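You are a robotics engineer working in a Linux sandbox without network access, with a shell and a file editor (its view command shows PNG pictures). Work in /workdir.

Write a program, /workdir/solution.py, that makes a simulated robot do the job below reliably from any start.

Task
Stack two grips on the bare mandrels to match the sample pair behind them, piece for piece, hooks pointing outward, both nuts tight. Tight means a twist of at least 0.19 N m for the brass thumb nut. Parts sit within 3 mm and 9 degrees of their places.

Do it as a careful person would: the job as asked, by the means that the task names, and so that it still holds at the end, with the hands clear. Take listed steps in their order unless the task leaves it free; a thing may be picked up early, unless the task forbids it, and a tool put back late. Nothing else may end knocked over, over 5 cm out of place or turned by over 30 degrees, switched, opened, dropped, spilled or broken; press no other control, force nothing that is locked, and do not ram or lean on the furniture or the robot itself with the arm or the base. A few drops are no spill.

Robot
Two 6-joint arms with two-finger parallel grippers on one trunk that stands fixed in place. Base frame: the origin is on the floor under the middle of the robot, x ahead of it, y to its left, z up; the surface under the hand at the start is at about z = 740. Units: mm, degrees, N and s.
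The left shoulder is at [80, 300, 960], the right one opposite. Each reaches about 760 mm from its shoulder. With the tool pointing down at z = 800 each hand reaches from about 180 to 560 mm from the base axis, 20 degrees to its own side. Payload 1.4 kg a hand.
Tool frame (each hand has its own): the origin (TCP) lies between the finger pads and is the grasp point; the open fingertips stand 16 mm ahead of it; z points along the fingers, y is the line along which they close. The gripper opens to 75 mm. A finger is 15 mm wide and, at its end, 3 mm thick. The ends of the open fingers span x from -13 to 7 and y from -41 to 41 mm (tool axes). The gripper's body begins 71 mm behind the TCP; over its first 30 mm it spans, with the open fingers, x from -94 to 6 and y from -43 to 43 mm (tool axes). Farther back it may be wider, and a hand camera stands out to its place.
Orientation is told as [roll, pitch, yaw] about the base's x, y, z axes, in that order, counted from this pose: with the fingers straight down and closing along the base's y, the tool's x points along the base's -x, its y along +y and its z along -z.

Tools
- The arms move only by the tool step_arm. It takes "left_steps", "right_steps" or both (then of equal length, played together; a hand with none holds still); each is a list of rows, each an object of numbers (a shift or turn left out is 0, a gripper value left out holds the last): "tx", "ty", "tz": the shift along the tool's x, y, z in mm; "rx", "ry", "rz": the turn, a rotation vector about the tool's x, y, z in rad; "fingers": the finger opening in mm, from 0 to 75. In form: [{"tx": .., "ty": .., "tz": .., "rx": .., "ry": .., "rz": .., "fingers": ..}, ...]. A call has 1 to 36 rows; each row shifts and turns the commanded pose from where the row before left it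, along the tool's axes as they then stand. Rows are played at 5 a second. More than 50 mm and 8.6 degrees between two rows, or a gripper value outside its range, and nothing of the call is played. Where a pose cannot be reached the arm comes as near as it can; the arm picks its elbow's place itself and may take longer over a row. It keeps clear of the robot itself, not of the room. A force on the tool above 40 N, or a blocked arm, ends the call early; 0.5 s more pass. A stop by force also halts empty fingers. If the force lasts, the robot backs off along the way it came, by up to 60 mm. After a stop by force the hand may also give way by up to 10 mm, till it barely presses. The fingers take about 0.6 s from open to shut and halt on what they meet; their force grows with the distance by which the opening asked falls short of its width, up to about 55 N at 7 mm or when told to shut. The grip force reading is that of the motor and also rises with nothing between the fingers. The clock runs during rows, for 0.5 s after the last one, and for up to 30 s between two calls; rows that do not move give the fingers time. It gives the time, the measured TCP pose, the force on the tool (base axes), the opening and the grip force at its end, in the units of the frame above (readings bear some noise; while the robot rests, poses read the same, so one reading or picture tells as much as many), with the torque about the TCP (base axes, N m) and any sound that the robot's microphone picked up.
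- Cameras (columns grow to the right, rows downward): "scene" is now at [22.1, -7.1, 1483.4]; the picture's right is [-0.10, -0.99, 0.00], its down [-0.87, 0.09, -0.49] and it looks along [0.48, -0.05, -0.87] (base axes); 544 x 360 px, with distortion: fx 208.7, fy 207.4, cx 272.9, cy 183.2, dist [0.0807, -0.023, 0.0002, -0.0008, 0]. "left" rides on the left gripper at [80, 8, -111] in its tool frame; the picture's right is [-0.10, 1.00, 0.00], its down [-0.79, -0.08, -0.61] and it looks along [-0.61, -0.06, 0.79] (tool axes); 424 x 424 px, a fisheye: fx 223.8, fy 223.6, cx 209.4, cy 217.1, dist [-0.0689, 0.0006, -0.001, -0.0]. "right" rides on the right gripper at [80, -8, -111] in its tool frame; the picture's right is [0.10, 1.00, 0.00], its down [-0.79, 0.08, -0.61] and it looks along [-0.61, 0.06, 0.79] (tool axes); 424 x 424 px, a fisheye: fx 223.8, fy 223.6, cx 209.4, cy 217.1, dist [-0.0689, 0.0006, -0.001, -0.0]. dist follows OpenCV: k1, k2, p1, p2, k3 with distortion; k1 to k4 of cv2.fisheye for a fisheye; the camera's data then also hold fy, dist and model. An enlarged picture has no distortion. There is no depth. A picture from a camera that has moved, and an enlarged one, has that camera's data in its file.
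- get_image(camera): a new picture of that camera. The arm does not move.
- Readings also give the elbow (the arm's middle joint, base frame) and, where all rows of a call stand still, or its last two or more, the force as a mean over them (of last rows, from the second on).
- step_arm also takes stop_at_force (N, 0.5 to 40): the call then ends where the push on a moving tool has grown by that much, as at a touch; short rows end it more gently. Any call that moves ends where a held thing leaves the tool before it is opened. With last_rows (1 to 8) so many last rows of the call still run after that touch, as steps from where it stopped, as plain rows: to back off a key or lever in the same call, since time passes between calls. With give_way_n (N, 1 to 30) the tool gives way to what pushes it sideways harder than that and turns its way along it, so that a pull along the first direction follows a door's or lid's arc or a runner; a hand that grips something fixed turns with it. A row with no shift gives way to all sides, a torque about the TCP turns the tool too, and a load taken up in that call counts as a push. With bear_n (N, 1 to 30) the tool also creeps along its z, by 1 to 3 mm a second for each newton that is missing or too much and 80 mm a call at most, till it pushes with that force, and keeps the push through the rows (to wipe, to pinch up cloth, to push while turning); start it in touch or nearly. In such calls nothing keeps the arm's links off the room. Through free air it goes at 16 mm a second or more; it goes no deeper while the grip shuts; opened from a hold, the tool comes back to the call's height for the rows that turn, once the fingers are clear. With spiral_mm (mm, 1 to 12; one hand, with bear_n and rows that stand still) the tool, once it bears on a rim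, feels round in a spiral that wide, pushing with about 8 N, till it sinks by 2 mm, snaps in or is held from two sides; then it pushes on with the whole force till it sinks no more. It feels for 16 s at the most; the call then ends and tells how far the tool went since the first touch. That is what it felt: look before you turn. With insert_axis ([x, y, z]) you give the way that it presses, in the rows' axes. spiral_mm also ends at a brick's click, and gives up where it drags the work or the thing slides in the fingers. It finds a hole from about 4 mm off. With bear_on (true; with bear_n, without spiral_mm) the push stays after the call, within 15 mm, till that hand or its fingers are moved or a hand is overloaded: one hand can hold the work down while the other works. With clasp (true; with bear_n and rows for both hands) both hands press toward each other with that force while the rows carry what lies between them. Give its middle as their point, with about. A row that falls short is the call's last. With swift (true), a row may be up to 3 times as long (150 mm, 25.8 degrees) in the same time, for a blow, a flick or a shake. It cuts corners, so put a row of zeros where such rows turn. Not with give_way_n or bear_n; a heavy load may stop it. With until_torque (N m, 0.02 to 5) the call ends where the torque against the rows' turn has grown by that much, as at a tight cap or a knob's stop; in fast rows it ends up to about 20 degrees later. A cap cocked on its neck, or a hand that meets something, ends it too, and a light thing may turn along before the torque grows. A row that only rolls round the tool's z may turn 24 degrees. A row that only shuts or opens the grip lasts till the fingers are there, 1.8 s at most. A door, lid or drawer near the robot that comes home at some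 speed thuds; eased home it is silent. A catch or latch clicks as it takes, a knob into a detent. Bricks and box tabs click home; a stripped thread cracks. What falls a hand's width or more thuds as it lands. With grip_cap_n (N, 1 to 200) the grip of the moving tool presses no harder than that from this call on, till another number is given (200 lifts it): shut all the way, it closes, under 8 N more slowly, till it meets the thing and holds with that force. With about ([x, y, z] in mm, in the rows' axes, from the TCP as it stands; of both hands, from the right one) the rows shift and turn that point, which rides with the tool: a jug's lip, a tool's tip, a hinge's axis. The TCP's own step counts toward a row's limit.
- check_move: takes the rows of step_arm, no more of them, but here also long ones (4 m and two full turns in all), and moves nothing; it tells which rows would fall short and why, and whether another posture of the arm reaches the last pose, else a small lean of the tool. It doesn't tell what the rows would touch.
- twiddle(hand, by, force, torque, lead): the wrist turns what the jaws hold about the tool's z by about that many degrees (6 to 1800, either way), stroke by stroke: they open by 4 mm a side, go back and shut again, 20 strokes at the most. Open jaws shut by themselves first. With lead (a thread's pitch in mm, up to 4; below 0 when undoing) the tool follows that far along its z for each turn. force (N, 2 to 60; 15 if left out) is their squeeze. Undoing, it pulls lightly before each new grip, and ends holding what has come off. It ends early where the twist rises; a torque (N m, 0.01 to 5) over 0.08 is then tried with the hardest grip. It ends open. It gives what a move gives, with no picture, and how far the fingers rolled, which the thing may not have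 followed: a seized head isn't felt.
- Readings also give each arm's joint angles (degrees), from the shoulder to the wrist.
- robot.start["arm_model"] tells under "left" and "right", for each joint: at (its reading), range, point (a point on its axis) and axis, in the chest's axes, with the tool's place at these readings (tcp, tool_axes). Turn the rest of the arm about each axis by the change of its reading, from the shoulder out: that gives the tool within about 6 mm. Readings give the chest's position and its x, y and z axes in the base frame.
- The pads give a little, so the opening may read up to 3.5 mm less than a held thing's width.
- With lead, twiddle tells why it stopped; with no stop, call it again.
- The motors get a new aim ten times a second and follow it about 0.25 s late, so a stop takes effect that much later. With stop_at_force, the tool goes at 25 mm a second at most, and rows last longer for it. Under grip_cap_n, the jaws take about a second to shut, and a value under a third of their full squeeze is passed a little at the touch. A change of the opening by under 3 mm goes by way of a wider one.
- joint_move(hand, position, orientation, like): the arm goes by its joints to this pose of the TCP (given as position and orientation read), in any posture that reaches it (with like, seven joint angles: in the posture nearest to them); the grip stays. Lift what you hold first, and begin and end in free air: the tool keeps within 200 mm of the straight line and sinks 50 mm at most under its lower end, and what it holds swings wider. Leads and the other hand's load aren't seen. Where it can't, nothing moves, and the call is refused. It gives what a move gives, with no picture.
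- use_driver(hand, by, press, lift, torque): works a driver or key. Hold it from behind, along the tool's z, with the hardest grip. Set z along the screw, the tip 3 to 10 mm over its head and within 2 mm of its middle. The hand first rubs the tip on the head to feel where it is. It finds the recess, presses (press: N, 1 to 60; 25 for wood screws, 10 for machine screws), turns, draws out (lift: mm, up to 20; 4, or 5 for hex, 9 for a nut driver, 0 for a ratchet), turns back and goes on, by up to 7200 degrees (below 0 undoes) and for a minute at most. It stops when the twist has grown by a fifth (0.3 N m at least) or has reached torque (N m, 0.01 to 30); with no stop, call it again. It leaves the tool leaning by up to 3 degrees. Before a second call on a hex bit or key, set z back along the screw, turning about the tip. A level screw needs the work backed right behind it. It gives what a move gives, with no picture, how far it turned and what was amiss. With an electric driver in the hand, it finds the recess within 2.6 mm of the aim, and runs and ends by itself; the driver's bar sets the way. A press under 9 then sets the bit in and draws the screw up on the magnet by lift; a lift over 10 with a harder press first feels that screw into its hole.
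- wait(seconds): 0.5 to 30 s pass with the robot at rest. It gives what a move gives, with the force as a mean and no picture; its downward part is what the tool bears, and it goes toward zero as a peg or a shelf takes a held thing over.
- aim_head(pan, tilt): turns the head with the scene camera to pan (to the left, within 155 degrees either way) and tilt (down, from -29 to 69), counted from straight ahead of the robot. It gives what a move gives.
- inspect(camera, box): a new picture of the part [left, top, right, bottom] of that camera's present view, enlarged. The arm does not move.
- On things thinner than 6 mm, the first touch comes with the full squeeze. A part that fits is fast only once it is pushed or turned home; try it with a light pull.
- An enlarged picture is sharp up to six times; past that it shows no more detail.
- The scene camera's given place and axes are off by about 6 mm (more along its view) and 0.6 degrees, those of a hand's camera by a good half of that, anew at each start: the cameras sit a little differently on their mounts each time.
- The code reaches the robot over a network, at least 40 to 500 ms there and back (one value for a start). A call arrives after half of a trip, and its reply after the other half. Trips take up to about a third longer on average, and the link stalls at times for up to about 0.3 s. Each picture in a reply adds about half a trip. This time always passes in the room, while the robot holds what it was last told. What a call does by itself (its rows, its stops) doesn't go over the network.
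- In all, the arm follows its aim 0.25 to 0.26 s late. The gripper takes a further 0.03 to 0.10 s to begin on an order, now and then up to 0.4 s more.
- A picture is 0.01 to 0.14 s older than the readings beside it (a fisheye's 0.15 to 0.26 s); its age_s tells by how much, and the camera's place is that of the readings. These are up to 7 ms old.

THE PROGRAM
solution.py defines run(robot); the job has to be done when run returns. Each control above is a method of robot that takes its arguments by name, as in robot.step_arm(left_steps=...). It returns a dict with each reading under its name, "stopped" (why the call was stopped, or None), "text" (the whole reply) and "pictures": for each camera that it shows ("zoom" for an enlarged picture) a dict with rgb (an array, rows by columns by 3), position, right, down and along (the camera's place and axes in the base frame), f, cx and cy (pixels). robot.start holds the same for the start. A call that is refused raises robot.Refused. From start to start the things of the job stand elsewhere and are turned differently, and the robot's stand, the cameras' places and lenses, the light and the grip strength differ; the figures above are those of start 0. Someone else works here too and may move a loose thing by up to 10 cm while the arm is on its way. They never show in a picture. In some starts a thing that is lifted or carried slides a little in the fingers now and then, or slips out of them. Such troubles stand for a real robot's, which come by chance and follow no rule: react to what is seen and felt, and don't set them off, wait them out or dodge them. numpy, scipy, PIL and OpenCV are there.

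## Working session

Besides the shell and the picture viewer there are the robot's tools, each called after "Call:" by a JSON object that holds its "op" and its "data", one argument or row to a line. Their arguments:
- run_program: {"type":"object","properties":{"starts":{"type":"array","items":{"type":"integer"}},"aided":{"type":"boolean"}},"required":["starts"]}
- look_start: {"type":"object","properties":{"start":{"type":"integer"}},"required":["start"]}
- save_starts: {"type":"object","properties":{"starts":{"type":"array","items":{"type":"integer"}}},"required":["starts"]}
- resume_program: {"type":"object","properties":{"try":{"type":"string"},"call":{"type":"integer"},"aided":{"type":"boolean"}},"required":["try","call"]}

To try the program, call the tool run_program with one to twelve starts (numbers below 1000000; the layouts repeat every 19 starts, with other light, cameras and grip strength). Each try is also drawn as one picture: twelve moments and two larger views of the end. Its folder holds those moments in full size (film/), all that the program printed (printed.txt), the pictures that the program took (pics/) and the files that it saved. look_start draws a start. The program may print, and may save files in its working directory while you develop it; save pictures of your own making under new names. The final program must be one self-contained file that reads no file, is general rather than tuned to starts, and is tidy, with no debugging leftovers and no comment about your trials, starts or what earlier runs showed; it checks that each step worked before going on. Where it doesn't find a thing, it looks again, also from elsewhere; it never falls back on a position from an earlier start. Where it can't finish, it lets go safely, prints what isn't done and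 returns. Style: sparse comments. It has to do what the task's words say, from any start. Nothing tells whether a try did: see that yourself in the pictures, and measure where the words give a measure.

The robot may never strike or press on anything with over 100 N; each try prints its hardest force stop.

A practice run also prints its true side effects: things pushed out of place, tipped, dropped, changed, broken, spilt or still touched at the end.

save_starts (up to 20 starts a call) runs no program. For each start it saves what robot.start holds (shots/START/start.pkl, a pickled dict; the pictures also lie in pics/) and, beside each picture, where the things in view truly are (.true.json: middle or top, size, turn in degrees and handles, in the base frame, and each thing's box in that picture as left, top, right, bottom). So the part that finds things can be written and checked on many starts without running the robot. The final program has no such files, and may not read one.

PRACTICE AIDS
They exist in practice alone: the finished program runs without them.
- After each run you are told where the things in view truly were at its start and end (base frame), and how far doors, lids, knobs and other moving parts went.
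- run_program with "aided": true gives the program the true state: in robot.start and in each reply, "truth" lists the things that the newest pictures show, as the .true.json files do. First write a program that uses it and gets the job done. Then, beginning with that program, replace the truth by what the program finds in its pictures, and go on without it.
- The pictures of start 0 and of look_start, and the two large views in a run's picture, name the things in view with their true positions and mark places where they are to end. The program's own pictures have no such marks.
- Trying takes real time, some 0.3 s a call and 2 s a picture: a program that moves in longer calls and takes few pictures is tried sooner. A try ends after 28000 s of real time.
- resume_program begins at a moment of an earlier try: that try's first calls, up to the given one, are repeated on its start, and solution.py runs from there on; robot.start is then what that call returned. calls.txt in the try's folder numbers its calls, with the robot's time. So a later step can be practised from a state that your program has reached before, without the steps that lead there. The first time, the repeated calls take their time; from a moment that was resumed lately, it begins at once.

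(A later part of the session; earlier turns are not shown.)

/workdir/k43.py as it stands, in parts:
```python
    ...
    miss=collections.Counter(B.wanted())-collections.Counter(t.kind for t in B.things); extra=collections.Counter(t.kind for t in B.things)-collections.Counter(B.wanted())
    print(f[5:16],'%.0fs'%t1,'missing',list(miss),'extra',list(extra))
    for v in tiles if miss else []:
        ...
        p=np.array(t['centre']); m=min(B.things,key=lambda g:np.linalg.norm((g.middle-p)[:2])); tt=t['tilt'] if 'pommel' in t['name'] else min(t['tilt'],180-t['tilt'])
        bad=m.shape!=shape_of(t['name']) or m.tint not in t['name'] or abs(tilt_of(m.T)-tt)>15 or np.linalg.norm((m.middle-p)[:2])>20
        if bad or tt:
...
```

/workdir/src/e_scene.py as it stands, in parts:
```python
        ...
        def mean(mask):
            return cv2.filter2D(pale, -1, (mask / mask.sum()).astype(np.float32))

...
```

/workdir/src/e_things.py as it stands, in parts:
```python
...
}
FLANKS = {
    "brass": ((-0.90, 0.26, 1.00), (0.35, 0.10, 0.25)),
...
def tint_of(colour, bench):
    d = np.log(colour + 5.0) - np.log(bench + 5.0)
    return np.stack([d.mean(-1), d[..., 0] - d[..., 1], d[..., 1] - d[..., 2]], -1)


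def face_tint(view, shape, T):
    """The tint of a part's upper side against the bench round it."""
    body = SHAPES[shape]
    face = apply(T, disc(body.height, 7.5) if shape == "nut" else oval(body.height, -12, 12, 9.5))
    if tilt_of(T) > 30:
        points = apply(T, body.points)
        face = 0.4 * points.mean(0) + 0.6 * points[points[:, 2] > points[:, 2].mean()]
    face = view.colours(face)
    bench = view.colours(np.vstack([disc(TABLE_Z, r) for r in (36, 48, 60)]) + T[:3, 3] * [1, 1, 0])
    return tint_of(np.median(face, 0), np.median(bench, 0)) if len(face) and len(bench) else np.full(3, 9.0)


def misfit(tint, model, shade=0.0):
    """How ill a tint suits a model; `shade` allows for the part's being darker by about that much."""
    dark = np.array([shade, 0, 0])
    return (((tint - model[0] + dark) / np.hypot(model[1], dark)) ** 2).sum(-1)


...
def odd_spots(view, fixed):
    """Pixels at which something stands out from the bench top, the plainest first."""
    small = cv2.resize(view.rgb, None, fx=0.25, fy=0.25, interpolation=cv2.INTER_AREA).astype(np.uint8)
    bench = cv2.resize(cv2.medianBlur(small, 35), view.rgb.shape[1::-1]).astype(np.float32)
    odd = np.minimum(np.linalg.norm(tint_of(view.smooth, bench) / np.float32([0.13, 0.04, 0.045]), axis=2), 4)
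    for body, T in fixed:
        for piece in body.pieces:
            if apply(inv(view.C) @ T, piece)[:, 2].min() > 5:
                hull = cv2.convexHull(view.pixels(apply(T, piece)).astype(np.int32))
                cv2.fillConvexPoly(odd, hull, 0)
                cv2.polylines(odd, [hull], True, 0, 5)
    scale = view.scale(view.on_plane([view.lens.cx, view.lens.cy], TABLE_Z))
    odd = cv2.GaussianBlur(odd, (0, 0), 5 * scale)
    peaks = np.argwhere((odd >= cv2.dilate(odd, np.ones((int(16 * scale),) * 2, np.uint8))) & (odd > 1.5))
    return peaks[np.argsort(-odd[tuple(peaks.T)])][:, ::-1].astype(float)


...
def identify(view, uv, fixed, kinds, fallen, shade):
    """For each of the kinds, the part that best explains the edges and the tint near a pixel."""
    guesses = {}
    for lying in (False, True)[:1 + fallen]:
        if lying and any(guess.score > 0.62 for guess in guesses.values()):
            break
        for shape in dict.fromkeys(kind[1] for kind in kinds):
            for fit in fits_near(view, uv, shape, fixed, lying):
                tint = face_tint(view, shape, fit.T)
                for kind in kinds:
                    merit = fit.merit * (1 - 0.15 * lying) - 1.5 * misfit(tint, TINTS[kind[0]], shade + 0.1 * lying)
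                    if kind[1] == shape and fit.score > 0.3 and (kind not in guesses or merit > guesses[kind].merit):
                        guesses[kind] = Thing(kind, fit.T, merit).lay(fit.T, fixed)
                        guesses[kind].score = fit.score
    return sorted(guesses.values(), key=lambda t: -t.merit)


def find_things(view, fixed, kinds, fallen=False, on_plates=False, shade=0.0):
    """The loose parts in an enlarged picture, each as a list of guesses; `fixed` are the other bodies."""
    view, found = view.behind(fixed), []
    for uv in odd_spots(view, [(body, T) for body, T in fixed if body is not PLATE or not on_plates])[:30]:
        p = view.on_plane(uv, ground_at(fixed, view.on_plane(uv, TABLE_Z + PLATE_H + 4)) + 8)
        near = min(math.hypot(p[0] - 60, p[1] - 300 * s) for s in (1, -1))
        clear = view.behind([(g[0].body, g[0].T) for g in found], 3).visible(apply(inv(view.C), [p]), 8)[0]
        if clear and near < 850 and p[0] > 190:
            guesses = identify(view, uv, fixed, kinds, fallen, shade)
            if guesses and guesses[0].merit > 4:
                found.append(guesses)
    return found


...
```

View /workdir/v/a.png

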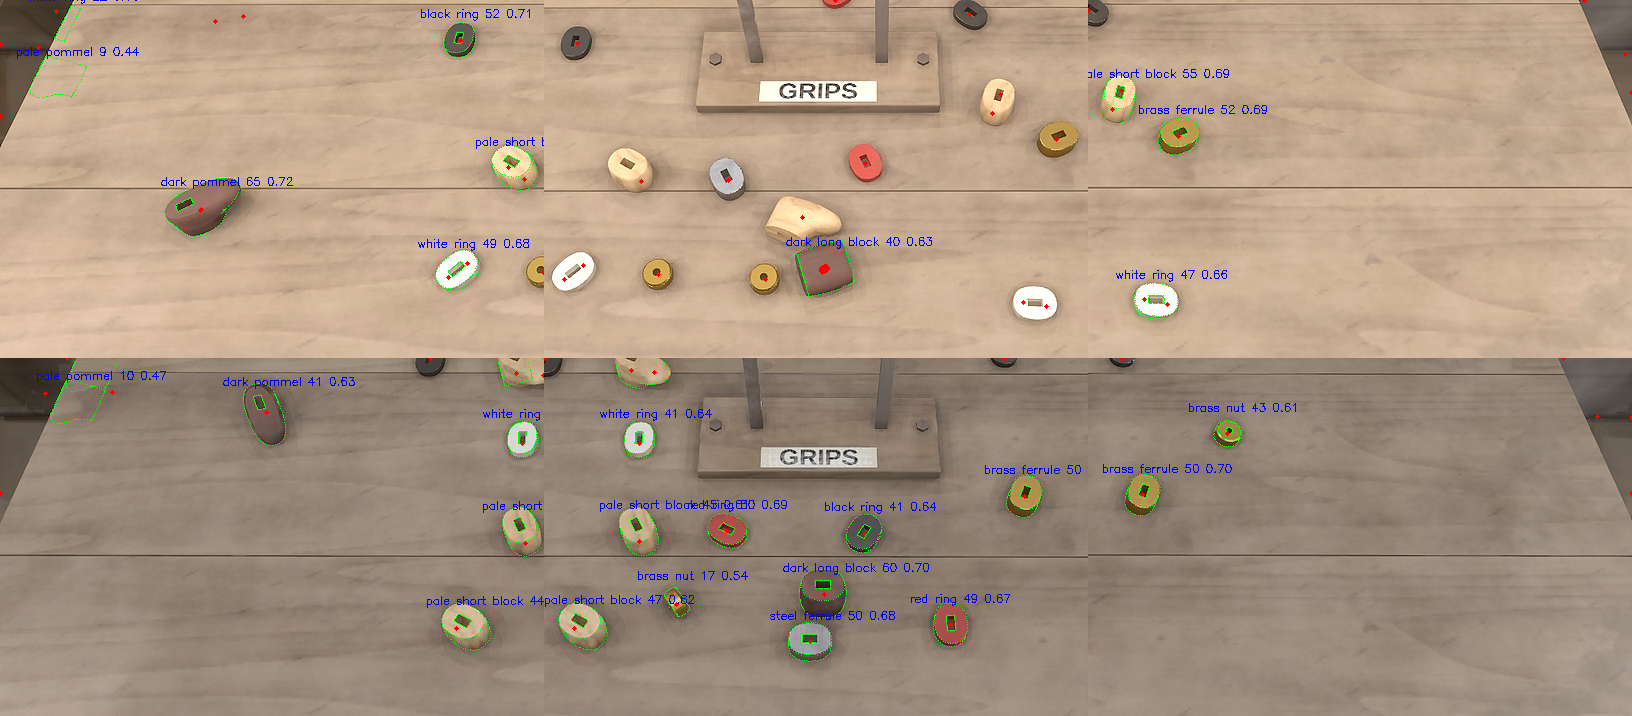

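```bash
cd /workdir && cat > ed.py <<'EOF'
def sub(p,*pairs):
    p='/workdir/src/'+p; s=open(p).read()
    for a,b in zip(pairs[::2],pairs[1::2]):
        assert s.count(a)==1,(p,a,s.count(a))
        s=s.replace(a,b)
    open(p,'w').write(s)
def between(p,a,b,new):
    p='/workdir/src/'+p; s=open(p).read(); i=s.index(a); j=s.index(b,i) if b else len(s)
    open(p,'w').write(s[:i]+new+s[j:])
EOF
python3 - <<'EOF'
exec(open('/workdir/ed.py').read())
sub('e_things.py','''    return tint_of(np.median(face, 0), np.median(bench, 0)) if len(face) and len(bench) else np.full(3, 9.0)
''','''    if not len(face) or not len(bench) or np.mean(misfit(tint_of(bench, np.median(bench, 0)), BARE) < 25) < 0.6:
        return np.full(3, 9.0)
    return tint_of(np.median(face, 0), np.median(bench, 0))
''','''FLANKS = {''','''BARE = ((0.0, 0.0, 0.0), (0.08, 0.03, 0.03))
FLANKS = {''',
'''                for kind in kinds:
                    merit =''','''                for kind in kinds if misfit(tint, BARE) > 5 else ():
                    merit =''',
'''    peaks = np.argwhere((odd >= cv2.dilate(odd, np.ones((int(16 * scale),) * 2, np.uint8))) & (odd > 1.5))
    return peaks[np.argsort(-odd[tuple(peaks.T)])][:, ::-1].astype(float)
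''','''    peaks = (odd >= cv2.dilate(odd, np.ones((int(16 * scale),) * 2, np.uint8)) - 1e-3) & (odd > 1.5)
    peaks = cv2.connectedComponentsWithStats(peaks.astype(np.uint8))[3][1:]
    return sorted(peaks, key=lambda uv: -odd[round(uv[1]), round(uv[0])])
''','not on_plates])[:30]','not on_plates])[:45]')
EOF
sed -i 's/np.linalg.norm((m.middle-p)\[:2\])>20/np.linalg.norm((m.middle-p)[:2])>28/; s/print(.   upright scores.*/pass/' k43.py
sed -i "s/list(extra))/[(t.name,t.T[:2,3].astype(int),int(t.merit)) for t in B.things if t.kind in extra])/" k43.py
export OMP_NUM_THREADS=1; python3 k43.py '031_start4[012]' a & python3 k43.py '031_start4[45]' b > /tmp/b.txt; wait; cat /tmp/b.txt; python3 -c "
import cv2,numpy as np
cv2.imwrite('v/a.png',np.vstack([cv2.imread('v/a.png'),cv2.imread('v/b.png')]))"
```

```text
031_start40 48s missing [] extra [('brass ferrule', array([ 420, -189]), 50), ('black ring', array([578, 279]), 46), ('black ring', array([ 591, -189]), 46), ('black ring', array([384, -40]), 41), ('black ring', array([630, 664]), 14), ('brass ferrule', array([ 664, -655]), 4)]
   ok  dark hooked pommel 42 -> dark pommel 41 [ 0.86 -0.87  4.95] 41 0.63
031_start41 34s missing [] extra [('white ring', array([292, 259]), 50), ('white ring', array([ 265, -134]), 48), ('white ring', array([553, 691]), 15)]
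   ok  dark grip block 84 -> dark long block 88 [6.17 2.97 0.63] 41 0.63
   ok  pale hooked pommel 93 -> pale pommel 92 [10.27  9.56 -0.54] 25 0.53
031_start42 34s missing [] extra [('black ring', array([579, 160]), 46), ('black ring', array([ 630, -141]), 45), ('black ring', array([379, 174]), 43), ('black ring', array([ 800, -633]), 17), ('black ring', array([774, 724]), 9)]
   ok  dark grip block 84 -> dark long block 85 [ 0.77 -0.8  -2.08] 39 0.69
   ok  dark hooked pommel 180 -> dark pommel 179 [-1.15  5.14 -1.41] 59 0.70
   ok  pale grip block 85 -> pale short block 88 [-1.39  0.32 -0.65] 27 0.55
   BAD brass thumb nut 0 -> brass nut 90 [-11.26   3.53   5.92] 6 0.48
031_start44 56s missing [('black', 'ring')] extra []
   2nd black ring [ 485.37 -147.57  756.  ] 38 0
   2nd black ring [ 485.67 -147.56  756.  ] 38 0
   BAD black horn ring 0 -> brass nut 0 [-61.1   23.81 -14.  ] 35 0.53
   ok  dark grip block 84 -> dark long block 88 [  4.46 -10.82  -0.66] 36 0.67
   ok  dark hooked pommel 93 -> dark pommel 93 [  9.26 -15.4   -0.73] 36 0.60
   BAD red resin ring 0 -> pale pommel 88 [-10.98  -9.18 -20.52] 13 0.40
   BAD pale hooked pommel 0 -> pale pommel 88 [  0.02 -10.18  -0.52] 13 0.40
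031_start45 48s missing [] extra [('black ring', array([515, 322]), 46), ('black ring', array([468, -46]), 41), ('black ring', array([593,  37]), 25), ('black ring', array([ 805, -611]), 5)]
   ok  dark grip block 84 -> dark long block 88 [ -5.35 -17.55  -0.98] 20 0.61
   BAD dark hooked pommel 93 -> brass nut 84 [ 13.62 -27.88  -2.24] 12 0.49
   ok  pale grip block 85 -> pale short block 84 [ -4.84 -14.47   1.08] 26 0.58
   ok  pale hooked pommel 180 -> pale pommel 178 [-14.26 -20.75  -1.68] 46 0.64
   ok  brass thumb nut 90 -> brass nut 84 [-10.38 -23.88   0.76] 12 0.49
```

View /workdir/v/a.png

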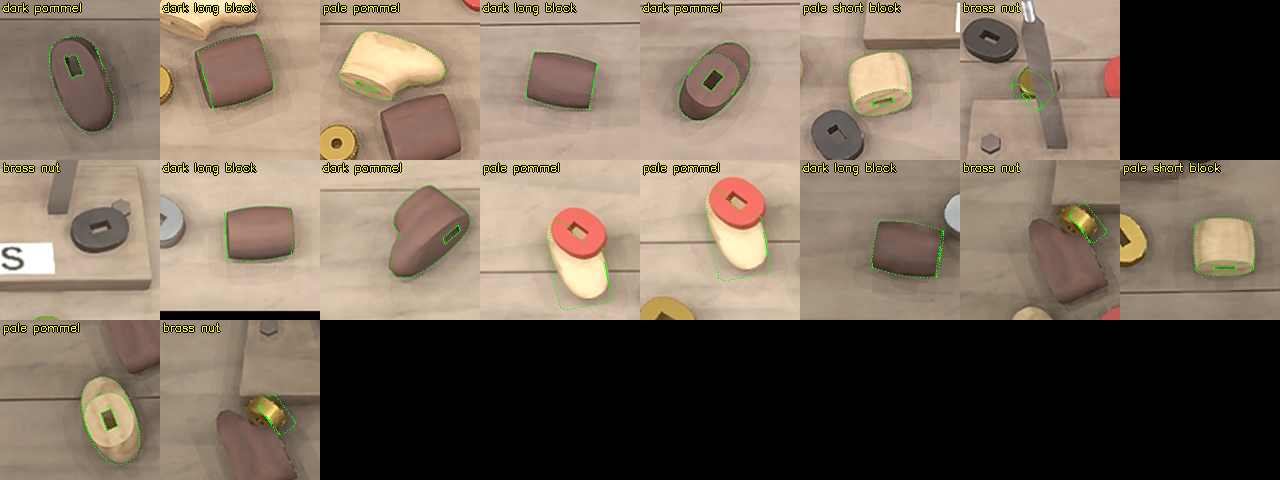

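```bash
cd /workdir && wc -l src/*.py && cat mk.sh && cat ed.py && cat src/a_geom.py src/b_cam.py src/c_shape.py
```

```text
   148 src/a_geom.py
    37 src/b_cam.py
   156 src/c_shape.py
   210 src/d_fit.py
    68 src/e_scene.py
   207 src/e_things.py
   229 src/f_arm.py
   140 src/g_room.py
   279 src/h_plan.py
   118 src/i_bench.py
   278 src/j_hand.py
   130 src/k_job.py
    33 src/x_base.py
    25 src/x_cal.py
    15 src/x_chk.py
    37 src/x_close.py
   110 src/x_dev.py
    58 src/x_drop.py
    58 src/x_exp.py
    34 src/x_four.py
    23 src/x_fric.py
     6 src/x_go.py
    23 src/x_grip.py
     9 src/x_hand.py
    95 src/x_lib.py
    26 src/x_log.py
    21 src/x_nut.py
   117 src/x_one.py
    23 src/x_survey.py
    18 src/x_t2.py
    39 src/x_three.py
    13 src/x_tq.py
    43 src/x_two.py
    13 src/x_wrist.py
  2839 total
#!/bin/bash
cd /workdir; cat src/[a-w]_*.py $(for f in "$@"; do echo src/x_$f.py; done) > solution.py; python3 -m py_compile solution.py && wc -l solution.py
python3 smoke.py
def sub(p,*pairs):
    p='/workdir/src/'+p; s=open(p).read()
    for a,b in zip(pairs[::2],pairs[1::2]):
        assert s.count(a)==1,(p,a,s.count(a))
        s=s.replace(a,b)
    open(p,'w').write(s)
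def between(p,a,b,new):
    p='/workdir/src/'+p; s=open(p).read(); i=s.index(a); j=s.index(b,i) if b else len(s)
    open(p,'w').write(s[:i]+new+s[j:])
import collections
import copy
import functools
import heapq
import itertools
import math

import cv2
import numpy as np
from scipy import ndimage, optimize, spatial
from scipy.spatial.transform import Rotation

SIDES = {"left": 1.0, "right": -1.0}
UP = np.array([0.0, 0.0, 1.0])
DOWN_TOOL = np.diag([-1.0, 1.0, -1.0])


# ---------------------------------------------------------------- geometry

def rot(axis, deg):
    c, s = math.cos(math.radians(deg)), math.sin(math.radians(deg))
    if axis == "x":
        return np.array([[1, 0, 0], [0, c, -s], [0, s, c]])
    if axis == "y":
        return np.array([[c, 0, s], [0, 1, 0], [-s, 0, c]])
    return np.array([[c, -s, 0], [s, c, 0], [0, 0, 1]])


def expm(v):
    return cv2.Rodrigues(np.asarray(v, float).reshape(3, 1))[0]


def logm(R):
    return Rotation.from_matrix(R).as_rotvec()


def pose(R=None, p=(0, 0, 0)):
    T = np.eye(4)
    if R is not None:
        T[:3, :3] = R
    T[:3, 3] = p
    return T


def squared(R):
    u, _, vt = np.linalg.svd(R)
    return u @ vt


def inv(T):
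    return pose(T[:3, :3].T, -T[:3, :3].T @ T[:3, 3])


def apply(T, pts):
    return np.asarray(pts, float) @ T[:3, :3].T + T[:3, 3]


def shifted(T, d):
    return pose(T[:3, :3], T[:3, 3] + d)


def unit(v):
    v = np.asarray(v, float)
    return v / (np.linalg.norm(v, axis=-1, keepdims=True) + 1e-12)


def wrap(a, period=360.0):
    return (a + period / 2) % period - period / 2


def angle_between(Ra, Rb):
    return math.degrees(np.linalg.norm(logm(Ra.T @ Rb)))


def yaw_of(T):
    return math.degrees(math.atan2(T[1, 0], T[0, 0]))


def heading_of(T):
    """The yaw, told by the y axis where the x axis is steep."""
    return yaw_of(T) if abs(T[2, 0]) < 0.8 else math.degrees(math.atan2(-T[0, 1], T[1, 1]))


def tilt_of(T):
    return math.degrees(math.acos(np.clip(T[2, 2], -1, 1)))


def tool_axes(heading, lean=0.0):
    """Fingers down, then leant by `lean` toward `heading`; they close across the heading."""
    return rot("z", heading) @ rot("y", -lean) @ DOWN_TOOL


# -------------------------------------------------------------- kinematics

UPPER, FORE, WRIST = 264.0, math.hypot(60.0, 245.0), 74.0
FORE_BEND = math.degrees(math.atan2(60.0, 245.0))
HAND = np.array([44.0, 0.0, 166.3])
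Q_LOW = np.array([-148.0, -38.0, 2.0, -88.0, 2.0, -118.0])
Q_HIGH = np.array([173.0, 118.0, 165.0, 88.0, 178.0, 118.0])


def chain(side, q):
    """Tool pose, and a point and the axis of each of the six joints."""
    s = -SIDES[side]
    p0 = np.array([60.0, -300.0 * s, 960.0])
    R = rot("z", s * q[0])
    across = R[:, 1]
    p1 = p0 + 20.0 * R[:, 0]
    R = R @ rot("y", q[1])
    p2 = p1 + UPPER * R[:, 2]
    R = R @ rot("y", q[2])
    p3 = p2 + R @ [-60.0, 0.0, 245.0]
    R = R @ rot("y", q[3])
    p4 = p3 + WRIST * R[:, 2]
    a4 = s * R[:, 0]
    R = R @ rot("x", s * (q[4] - 90.0)) @ rot("z", s * q[5])
    return (pose(R, p4 + R @ HAND), np.array([p0, p1, p2, p3, p4, p4]),
            np.array([s * UP, across, across, across, a4, s * R[:, 2]]))


def joints_for(side, T):
    """Joint angles for a tool pose, elbow up, and the arm's spare length in mm."""
    s = -SIDES[side]
    R = T[:3, :3]
    w = T[:3, 3] - R @ HAND - [60.0, -300.0 * s, 960.0]
    turn = math.degrees(math.atan2(w[1], w[0]))
    L = rot("z", -turn) @ R
    swing = -math.degrees(math.asin(max(-1.0, min(1.0, L[1, 2]))))
    pitch = math.degrees(math.atan2(L[0, 2], L[2, 2])) % 360.0
    roll = math.degrees(math.atan2(L[1, 0], L[1, 1]))
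    r = math.hypot(w[0], w[1]) - 20.0 - WRIST * math.sin(math.radians(pitch))
    h = w[2] - WRIST * math.cos(math.radians(pitch))
    d = math.hypot(r, h)
    bend = math.acos(max(-1.0, min(1.0, (d * d - UPPER ** 2 - FORE ** 2) / (2 * UPPER * FORE))))
    lift = math.degrees(math.atan2(r, h) - math.atan2(FORE * math.sin(bend), UPPER + FORE * math.cos(bend)))
    elbow = math.degrees(bend) + FORE_BEND
    return np.array([s * turn, lift, elbow, pitch - lift - elbow, 90.0 + s * swing, s * roll]), UPPER + FORE - d


def wrist_room(q):
    """How much farther the wrist bends; that is the less, the more the arm is stretched."""
    return 79 + 0.2 * (q[2] - q[1]) - q[3]


def reach_margin(side, T):
    """Distance to the nearest limit, in degrees of a joint or mm of stretch."""
    q, spare = joints_for(side, T)
    return min(spare, (q - Q_LOW).min(), (Q_HIGH - q).min(), wrist_room(q))


# ----------------------------------------------------------------- cameras

class Lens:
    def __init__(self, pic):
        self.fx, self.fy = pic["f"], pic.get("fy", pic["f"])
        self.cx, self.cy = pic["cx"], pic["cy"]
        self.model, self.k = pic.get("model"), pic.get("dist")
        self.h, self.w = pic["rgb"].shape[:2]

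    def project(self, d):
        """Pixels of points given in the camera's own frame."""
        d = np.asarray(d, float)
        k = self.k
        if self.model == "fisheye":
            r = np.hypot(d[..., 0], d[..., 1]) + 1e-9
            t = np.arctan2(r, d[..., 2])
            g = t * (1 + k[0] * t ** 2 + k[1] * t ** 4 + k[2] * t ** 6 + k[3] * t ** 8) / r
            x, y = d[..., 0] * g, d[..., 1] * g
        else:
            z = np.maximum(d[..., 2], 1e-3)
            x, y = d[..., 0] / z, d[..., 1] / z
            if self.model == "radial":
                r2 = np.minimum(x * x + y * y, 3.0)
                g = 1 + k[0] * r2 + k[1] * r2 ** 2 + k[4] * r2 ** 3
                x, y = (x * g + 2 * k[2] * x * y + k[3] * (r2 + 2 * x * x),
                        y * g + 2 * k[3] * x * y + k[2] * (r2 + 2 * y * y))
        return np.stack([self.cx + self.fx * x, self.cy + self.fy * y], -1)

    def holds(self, uv, border=0.0):
        return ((uv[..., 0] >= border) & (uv[..., 0] <= self.w - 1 - border)
                & (uv[..., 1] >= border) & (uv[..., 1] <= self.h - 1 - border))


def camera_pose(pic):
    return pose(squared(np.array([pic["right"], pic["down"], pic["along"]]).T), pic["position"])


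# ------------------------------------------------------------------ shapes

def oval(z, back, front, half, power=2.35, n=40):
    u = (np.arange(n) + 0.5) * 2 * np.pi / n
    x, y = (np.sign(v) * np.abs(v) ** (2 / power) for v in (np.cos(u), np.sin(u)))
    return np.c_[(front + back) / 2 + x * (front - back) / 2, y * half, np.full(n, float(z))]


def oblong(z, a, b):
    return np.array([[a, b, z], [-a, b, z], [-a, -b, z], [a, -b, z]], float)


def along_edges(A, B, gap):
    """Points about `gap` apart on the segments A-B, their directions and their shares of length."""
    if not len(A):
        return np.zeros((0, 3)), np.zeros((0, 3)), np.zeros(0)
    length = np.linalg.norm(B - A, axis=1)
    n = np.maximum(1, np.round(length / gap)).astype(int)
    i = np.repeat(np.arange(len(A)), n)
    t = (np.arange(n.sum()) - np.repeat(np.cumsum(n) - n, n) + 0.5) / n[i]
    return A[i] + (B - A)[i] * t[:, None], unit(B - A)[i], length[i] / n[i] / gap


def hull_planes(points):
    planes = spatial.ConvexHull(np.reshape(points, (-1, 3))).equations
    return np.unique(planes.round(3), axis=0)


def hidden_by(planes, P, eye, grow=0.0):
    """Whether a convex body, grown by `grow`, lies between the points and the eye."""
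    at = P @ planes[:, :3].T + planes[:, 3] - grow
    slope = (eye - P) @ planes[:, :3].T
    t = -at / np.where(np.abs(slope) < 1e-9, 1e-9, slope)
    enter = np.maximum(np.where(slope < 0, t, 0.0).max(1), 0.0)
    return enter < np.minimum(np.where(slope >= 0, t, 1.0).min(1), 1.0)


class Solid:
    """A body lofted through rings of points, with sharp rims and flat markings on its ends."""

    def __init__(self, rings, marks=(), rims=True, gap=2.0, cuts=(), floor=True):
        self.V = V = np.array(rings, float)
        self.next = np.roll(V, -1, 1)
        self.normal = np.cross(self.next[:-1] - V[1:], self.next[1:] - V[:-1])
        self.middle = (V[:-1] + V[1:] + self.next[:-1] + self.next[1:]) / 4
        self.marks, self.rims, self.gap, self.floor = marks, rims, gap, floor
        bounds = [0, *cuts, len(V) - 1]
        self.pieces = [V[a:b + 1].reshape(-1, 3) for a, b in zip(bounds, bounds[1:])]
        self.hulls = [hull_planes(p) for p in self.pieces]
        self.points = V.reshape(-1, 3)
        self.height = self.points[:, 2].max()

    def hides(self, P, eye, grow=0.0):
        return np.any([hidden_by(h, P, eye, grow) for h in self.hulls], axis=0)

    def edges(self, eye):
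        V = self.V
        side = np.einsum("kjd,kjd->kj", self.normal, eye - self.middle) > 0
        below, above = eye[2] < V[0, 0, 2], eye[2] > V[-1, 0, 2]
        n = V.shape[1]
        facing = np.vstack([np.full(n, below), side, np.full(n, above)])
        level = facing[:-1] != facing[1:]
        if self.rims:
            level[0] |= below
            level[-1] |= above
        level[0] &= self.floor
        upright = side != np.roll(side, 1, 1)
        A, B = [V[level], V[:-1][upright]], [self.next[level], V[1:][upright]]
        P, D, W = along_edges(np.vstack(A), np.vstack(B), self.gap)
        if len(self.hulls) > 1:
            keep = ~self.hides(P, eye, -0.8)
            P, D, W = P[keep], D[keep], W[keep]
        for mark in self.marks:
            if above if mark[0, 2] > V[0, 0, 2] else below:
                p, d, w = along_edges(mark, np.roll(mark, -1, 0), self.gap / 2)
                P, D, W = np.vstack([P, p]), np.vstack([D, d]), np.r_[W, w]
        return P, D, W


class Outline:
    """A flat polygon, seen from above."""

    def __init__(self, corners, gap=3.0):
        self.found = along_edges(corners, np.roll(corners, -1, 0), gap)
        self.points, self.pieces, self.hulls = corners, [], []

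    def edges(self, eye):
        return self.found

    def hides(self, P, eye, grow=0.0):
        return np.zeros(len(P), bool)


class Group:
    """Placed bodies that hide each other."""

    def __init__(self, members):
        self.members = list(members)
        self.points = np.vstack([apply(T, b.points) for b, T in self.members])

    def edges(self, eye):
        parts = []
        for k, (body, T) in enumerate(self.members):
            P, D, W = body.edges(apply(inv(T), eye))
            parts.append((apply(T, P), D @ T[:3, :3].T, W, np.full(len(P), k)))
        P, D, W, owner = (np.concatenate(a) for a in zip(*parts))
        keep = np.ones(len(P), bool)
        for k, (body, T) in enumerate(self.members):
            ask = keep & (owner != k)
            keep[ask] = ~body.hides(apply(inv(T), P[ask]), apply(inv(T), eye), -0.3)
        return P[keep], D[keep], W[keep]


def slotted(levels, **options):
    height = levels[-1][0]
    return Solid([oval(*level) for level in levels], [oblong(0, 6.5, 3.5), oblong(height, 6.5, 3.5)], **options)


def barrel(height, swell):
    t = np.linspace(0, 1, 7 if swell else 2)
    return slotted([(height * a, -18 - g, 18 + g, 14 + g) for a, g in zip(t, swell * np.sin(np.pi * t))])


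def disc(z, radius, n=24):
    return oval(z, -radius, radius, radius, 2.0, n)


# A part's origin is the middle of its slot on the underside; x runs along the slot, toward the hook.
SHAPES = {
    "ring": barrel(8, 0),
    "ferrule": barrel(16, 0),
    "short block": barrel(28, 1),
    "long block": barrel(40, 2),
    "pommel": slotted([(0, -18, 18, 14), (6, -18, 19, 14), (12, -18, 24, 14.5), (18, -18, 36, 15), (24, -18, 43, 15),
                       (29, -17.5, 40, 14.5), (32, -16, 30, 13)], rims=False, cuts=(2,)),
    "nut": Solid([disc(z, r, 40) for z, r in ((0, 10.8), (1.2, 12.1), (10.8, 12.1), (12, 10.8))],
                 [disc(0, 3.2, 16), disc(12, 3.2, 16)], gap=1.5),
}

# What may point down, in a part's own axes, when it has fallen over or leans on something.
STANDING = (0, 0, -1)
FALLEN = {shape: [(0, -1, 0), (-1, 0, 0)] for shape in SHAPES}
FALLEN["nut"] = [(0, -1, 0), (0, -0.5, -0.87)]
FALLEN["pommel"] += [(0, 1, 0), (0, 0, 1), (0.67, 0, -0.74)]
for flat in ("ring", "ferrule"):
    FALLEN[flat] += [tuple(rot("z", a) @ [0.44, 0, -0.9]) for a in (0, 45, 90, 135)]


def resting(body, down):
    """The pose of a body that rests over the origin with the given one of its directions pointing down."""
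    axis = np.cross(down, -UP)
    angle = math.atan2(np.linalg.norm(axis), -down[2])
    R = expm(angle * unit(axis if axis.any() else [0, 1, 0]))
    return pose(R, -UP * (body.points @ R[2]).min())
```

```bash
cd /workdir && cat src/d_fit.py src/e_scene.py
```

```text
# ----------------------------------------------------- fitting shapes to edges

EDGE = 0.045    # slope of relative brightness per pixel that counts as half an edge


def cone(d):
    """Axis and half angle of a cone from the origin round the points."""
    axis = unit(d.mean(0))
    return axis, math.acos(np.clip((unit(d) @ axis).min(), -1, 1))


class View:
    """A picture and the pose of its camera in the frame in which things are fitted."""

    def __init__(self, pic, C=None):
        self.lens = Lens(pic)
        self.C = camera_pose(pic) if C is None else C
        self.rgb = pic["rgb"].astype(np.float32)
        self.smooth = cv2.GaussianBlur(self.rgb, (0, 0), 0.8)
        self.maps, self.screens = {}, []

    def shrunk(self, factor):
        """The same view with fewer pixels."""
        view, lens = copy.copy(self), copy.copy(self.lens)
        view.rgb = cv2.resize(self.rgb, None, fx=factor, fy=factor, interpolation=cv2.INTER_AREA)
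        view.smooth, view.maps, view.lens = cv2.GaussianBlur(view.rgb, (0, 0), 0.8), {}, lens
        lens.fx, lens.fy = lens.fx * factor, lens.fy * factor
        lens.cx, lens.cy = (lens.cx + 0.5) * factor - 0.5, (lens.cy + 0.5) * factor - 0.5
        lens.h, lens.w = view.rgb.shape[:2]
        return view

    def pixels(self, P):
        return self.lens.project(apply(inv(self.C), P))

    def on_plane(self, uv, z):
        uv = np.asarray(uv, float)
        ray = np.stack([(uv[..., 0] - self.lens.cx) / self.lens.fx, (uv[..., 1] - self.lens.cy) / self.lens.fy,
                        np.ones(uv.shape[:-1])], -1) @ self.C[:3, :3].T
        return self.C[:3, 3] + ray * ((z - self.C[2, 3]) / ray[..., 2:])

    def scale(self, p):
        """Pixels per mm at a point."""
        return self.lens.fx / max(apply(inv(self.C), p)[2], 1.0)

    def sample(self, uv, image=None):
        m = np.asarray(uv, np.float32).reshape(len(uv), -1, 2)
        out = cv2.remap(self.smooth if image is None else image, m[..., 0], m[..., 1], cv2.INTER_LINEAR,
                        borderMode=cv2.BORDER_REPLICATE)
        return out.reshape(*np.shape(uv)[:-1], -1)

    def behind(self, items, grow=1.0):
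        """This view, with placed bodies that hide what lies behind them."""
        view = copy.copy(self)
        view.screens = list(self.screens)
        for body, T in items:
            X = inv(self.C) @ T
            for piece, planes in zip(body.pieces, body.hulls):
                normals = planes[:, :3] @ X[:3, :3].T
                view.screens.append((np.c_[normals, planes[:, 3] - normals @ X[:3, 3] - grow], *cone(apply(X, piece))))
        return view

    def visible(self, d, border=3.0):
        """Which points, given in the camera's frame, show in the picture."""
        keep = self.lens.holds(self.lens.project(d), border) & (d[:, 2] > 5)
        rays = unit(d)
        for planes, axis, spread in self.screens:
            ask = keep & (rays @ axis > math.cos(spread + 0.03))
            if ask.any():
                keep[ask] = ~hidden_by(planes, d[ask], np.zeros(3))
        return keep

    def colours(self, P):
        """The colours at those of the points that show."""
        P = P[self.visible(apply(inv(self.C), P))]
        return self.sample(self.pixels(P)) if len(P) else np.zeros((0, 3))

    def outline(self, body, T, border=3.0):
        """The body's edge points, their pixels, normals in the picture and weights."""
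        P, D, W = body.edges(apply(inv(T), self.C[:3, 3]))
        X = inv(self.C) @ T
        d = apply(X, P)
        uv = self.lens.project(d)
        tangent = self.lens.project(apply(X, P + 0.1 * D)) - uv
        length = np.linalg.norm(tangent, axis=1)
        W = W * np.minimum(1.0, length * np.linalg.norm(d, axis=1) / (0.1 * self.lens.fx))
        keep = self.visible(d, border)
        return P[keep], uv[keep], unit(tangent[keep][:, ::-1] * [1, -1]), W[keep]

    def edge_maps(self, step):
        """Edge strength for twelve directions, on a grid of `step` pixels."""
        if step not in self.maps:
            img = cv2.GaussianBlur(self.rgb, (0, 0), max(0.7, 0.5 * step))
            level = cv2.blur(img.mean(2), (2 * step + 3,) * 2) + 25.0
            gx, gy = (cv2.Sobel(img, cv2.CV_32F, *o, scale=0.125 * step ** 0.6) for o in ((1, 0), (0, 1)))
            xx, xy, yy = (((a * b).mean(2) / level ** 2)[::step, ::step] for a, b in ((gx, gx), (gx, gy), (gy, gy)))
            maps = []
            for a in np.arange(12) * np.pi / 12:
                c, s = math.cos(a), math.sin(a)
                across = np.maximum(c * c * xx + 2 * c * s * xy + s * s * yy, 0)
                r = np.sqrt(across) * (across / (xx + yy + 1e-9)) ** 3
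                maps.append(cv2.GaussianBlur((r / (r + EDGE)).astype(np.float32), (0, 0), 0.7))
            self.maps[step] = np.array(maps)
        return self.maps[step]

    def slide(self, body, T, reach, step):
        """Edge support of the outline for every shift of it by up to `reach` pixels."""
        maps = self.edge_maps(step)
        _, uv, normal, W = self.outline(body, T, -reach)
        n = int(reach / step) + 1
        total = np.zeros((2 * n + 1, 2 * n + 1), np.float32)
        bins = np.round(np.arctan2(normal[:, 1], normal[:, 0]) / (np.pi / 12)).astype(int) % 12
        for (u, v), k, w in zip(np.round(uv / step).astype(int), bins, W.astype(np.float32)):
            patch = maps[k, max(v - n, 0):max(v + n + 1, 0), max(u - n, 0):max(u + n + 1, 0)]
            top, left = max(n - v, 0), max(n - u, 0)
            total[top:top + patch.shape[0], left:left + patch.shape[1]] += w * patch
        return total / (W.sum() + 1e-6), n

    def edge_offsets(self, uv, normal, width):
        """Offset along each normal of the likeliest edge, and that edge's strength."""
        n = int(2.5 * width) + 3
        s = np.arange(-n, n + 1.0)
        side = normal[:, ::-1] * [1, -1]
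        grid = uv[:, None, None] + s[:, None, None] * normal[:, None, None] \
            + np.array([-2.0, 0.0, 2.0])[:, None] * side[:, None, None]
        colour = self.sample(grid).mean(2)
        slope = np.sqrt(((colour[:, 2:] - colour[:, :-2]) ** 2).mean(2)) / 2
        level = ndimage.uniform_filter1d(colour.mean(2), 7, axis=1)[:, 2:-2] + 25.0
        mid = slope[:, 1:-1]
        strength = mid / level / (mid / level + EDGE)
        peak = (mid >= slope[:, :-2]) & (mid > slope[:, 2:])
        merit = peak * strength ** 1.5 * np.exp(-0.5 * (s[2:-2] / width) ** 2)
        i, k = np.arange(len(uv)), merit.argmax(1)
        a, b, c = slope[i, k], slope[i, k + 1], slope[i, k + 2]
        fine = np.clip(0.5 * (a - c) / np.minimum(a - 2 * b + c, -1e-6), -0.5, 0.5)
        return s[2:-2][k] + fine, strength[i, k] * peak[i, k]


def moved(T, x):
    """T after a shift x[:3] (mm) and a turn x[3:] (degrees) in its own axes."""
    return T @ pose(expm(np.radians(x[3:])), x[:3])


def offset(A, B):
    D = inv(A) @ B
    return np.r_[D[:3, 3], np.degrees(logm(D[:3, :3]))]


class Fit:
    """A pose, the mean edge support of its outline, that outline's visible length and its information."""

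    def __init__(self, T, score=0.0, length=0.0, info=np.zeros((6, 6))):
        self.T, self.score, self.length, self.info = T, score, length, info
        self.merit = length * (score - 0.25)


def refine(views, body, T, sigma, widths=(5, 3, 2, 1.3, 1), anchor=None):
    """Pull a body's pose onto the pictures' edges; `sigma`, in base axes, says how far it may stray from `anchor`."""
    anchor = T if anchor is None else anchor
    axes = np.kron(np.eye(2), anchor[:3, :3])
    prior = axes.T @ np.diag(1.0 / np.asarray(sigma, float) ** 2) @ axes
    for width in widths:
        rows = []
        for view in views:
            P, uv, normal, W = view.outline(body, T)
            if len(P) < 4:
                continue
            gap, strength = view.edge_offsets(uv, normal, width)
            J = np.stack([((view.pixels(apply(moved(T, 0.01 * e), P)) - uv) * normal).sum(1) / 0.01
                          for e in np.eye(6)], 1)
            rows.append((J, gap, strength, W))
        if not rows:
            return Fit(T)
        J, gap, strength, W = (np.concatenate(a) for a in zip(*rows))
        x, away = np.zeros(6), offset(anchor, T)
        for tolerance in (width, 0.7 * width, 0.5 * width + 0.1):
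            miss = gap - J @ x
            w = W * strength ** 2 / (1 + (miss / tolerance) ** 2) ** 2 / (0.5 + 0.5 * width) ** 2
            info = J.T @ (J * w[:, None])
            x = np.linalg.solve(info + prior, J.T @ (w * gap) - prior @ away)
        T = moved(T, x)
    support = W * strength * np.exp(-0.5 * ((gap - J @ x) / 0.9) ** 2)
    return Fit(T, support.sum() / W.sum(), W.sum(), info)


def search(view, body, poses, reach, step, keep=3, on_level=False):
    """The best few of the given poses, each shifted across the picture by up to `reach` pixels."""
    found = []
    for T in poses:
        total, n = view.slide(body, T, reach, step)
        peaks = np.argwhere(total >= cv2.dilate(total, np.ones((5, 5), np.uint8)))
        for v, u in peaks[np.argsort(-total[tuple(peaks.T)])[:2]]:
            found.append((total[v, u], T, step * np.array([u - n, v - n], float)))
    found.sort(key=lambda f: -f[0])
    out = []
    for _, T, shift in found[:keep]:
        p = apply(T, body.points.mean(0))
        ray = unit(p - view.C[:3, 3])
        axes = np.eye(3)[:2] if on_level else np.linalg.svd(ray[None])[2][1:]
        J = (view.pixels(p + axes) - view.pixels(p)).T
        out.append(shifted(T, np.linalg.solve(J, shift) @ axes))
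    return out


def locate(view, body, T, sigma, reach, turns=()):
    """The best fit within `reach` mm of T, tried from T and from T turned in the given ways."""
    poses = [T] + [moved(T, np.r_[0, 0, 0, turn]) for turn in turns]
    starts = [T] + search(view, body, poses, reach * view.scale(T[:3, 3]), 2, 3)
    return max((refine([view], body, X, sigma, anchor=T) for X in starts), key=lambda f: f.merit)


# ------------------------------------------------------------------ the bench

TABLE_Z = 740.0
PLATE_H = 16.0
MANDREL_Y = 60.0
TIP_Z, THREAD_Z = 144.0, 124.0
LABEL_X = -35.0

# A plate's origin is midway between its mandrels on its top; x points away from the robot.
LABEL = Outline(oblong(0, 11, 55) + [LABEL_X, 0, 0])
PLATE = Solid([oblong(z, 42, 114.5) + [-8.5, 0, 0] for z in (-PLATE_H, 0)], gap=12.0)
BAR = Solid([oblong(0, 3, 6), oblong(THREAD_Z - 7, 3, 6), oblong(THREAD_Z, 2.4, 3)], rims=False, gap=3.0)
THREAD = Solid([disc(THREAD_Z, 3), disc(TIP_Z - 2, 3), disc(TIP_Z, 1.7)], rims=False, gap=1.0, floor=False)
BOLT = Solid([disc(z, 6.5, 6) for z in (0, 4)], gap=3.0)


def at(x=0.0, y=0.0, z=0.0, yaw=0.0):
    return pose(rot("z", yaw), (x, y, z))


def fixture_members():
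    members = [(LABEL, at()), (PLATE, at())]
    for s in (1, -1):
        members += [(BAR, at(y=s * MANDREL_Y)), (THREAD, at(y=s * MANDREL_Y)), (BOLT, at(y=s * 100, yaw=30))]
    return members


def plan_view(view, z, xs, ys):
    X = np.stack([*np.meshgrid(xs, ys, indexing="ij"), np.full((len(xs), len(ys)), z)], -1)
    uv = view.pixels(X)
    return view.sample(uv, view.rgb), view.lens.holds(uv)


def find_labels(view):
    """Rough poses of the two labelled plates, the nearer one first, from a whole scene picture."""
    res = 3.0
    xs, ys = np.arange(250, 950, res), np.arange(-700, 700, res)
    plan, seen = plan_view(view, TABLE_Z + PLATE_H, xs, ys)
    pale = np.log(plan[..., 1:].mean(2) + 10).astype(np.float32)
    u, v = np.meshgrid(np.arange(-12, 13) * res, np.arange(-26, 27) * res, indexing="ij")
    yaws, maps = np.arange(-30, 31, 5), []
    for yaw in yaws:
        a, b = (np.stack([u, v], -1) @ rot("z", yaw)[:2, :2]).transpose(2, 0, 1)

        def mean(mask):
            return cv2.filter2D(pale, -1, (mask / mask.sum()).astype(np.float32))

        inner = [mean((np.abs(a) < 9) & (np.abs(b - c) < 17)) for c in (-36, 0, 36)]
        outer = [mean((np.abs(a - c) < 4) & (np.abs(b) < w)) for c, w in ((-19, 50), (19, 30))]
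        outer += [mean((np.abs(a) < 9) & (np.abs(b - c) < 6)) for c in (-67, 67)]
        maps.append(np.mean(inner, 0) + np.min(inner, 0) - 2 * np.max(outer, 0))
    best = np.max(maps, 0) * cv2.erode(seen.astype(np.uint8), np.ones((25, 53), np.uint8))
    peaks = np.argwhere((best >= cv2.dilate(best, np.ones((25, 25), np.uint8))) & (best > 0.12))
    found = [(best[i, j], at(xs[i], ys[j], TABLE_Z + PLATE_H, yaws[np.argmax([m[i, j] for m in maps])])
              @ at(x=-LABEL_X)) for i, j in peaks]
    pairs = [(min(a[0], b[0]), a[1], b[1]) for a in found for b in found
             if 120 < (inv(a[1]) @ b[1])[0, 3] < 420 and abs((inv(a[1]) @ b[1])[1, 3]) < 150]
    return max(pairs, key=lambda p: p[0])[1:] if pairs else None


def fit_plate(view, members, roughs):
    """A plate's level pose from an enlarged picture."""
    body = Group(members)
    poses = search(view, body, [T @ at(yaw=a) for T in roughs for a in range(-20, 21, 2)], 60, 2, 6, True)
    fit = max((refine([view], body, T, (10, 10, 0.1, 0.1, 0.1, 3)) for T in poses), key=lambda f: f.score)
    return at(*fit.T[:2, 3], TABLE_Z + PLATE_H, yaw_of(fit.T)) if fit.score > 0.35 else None
```

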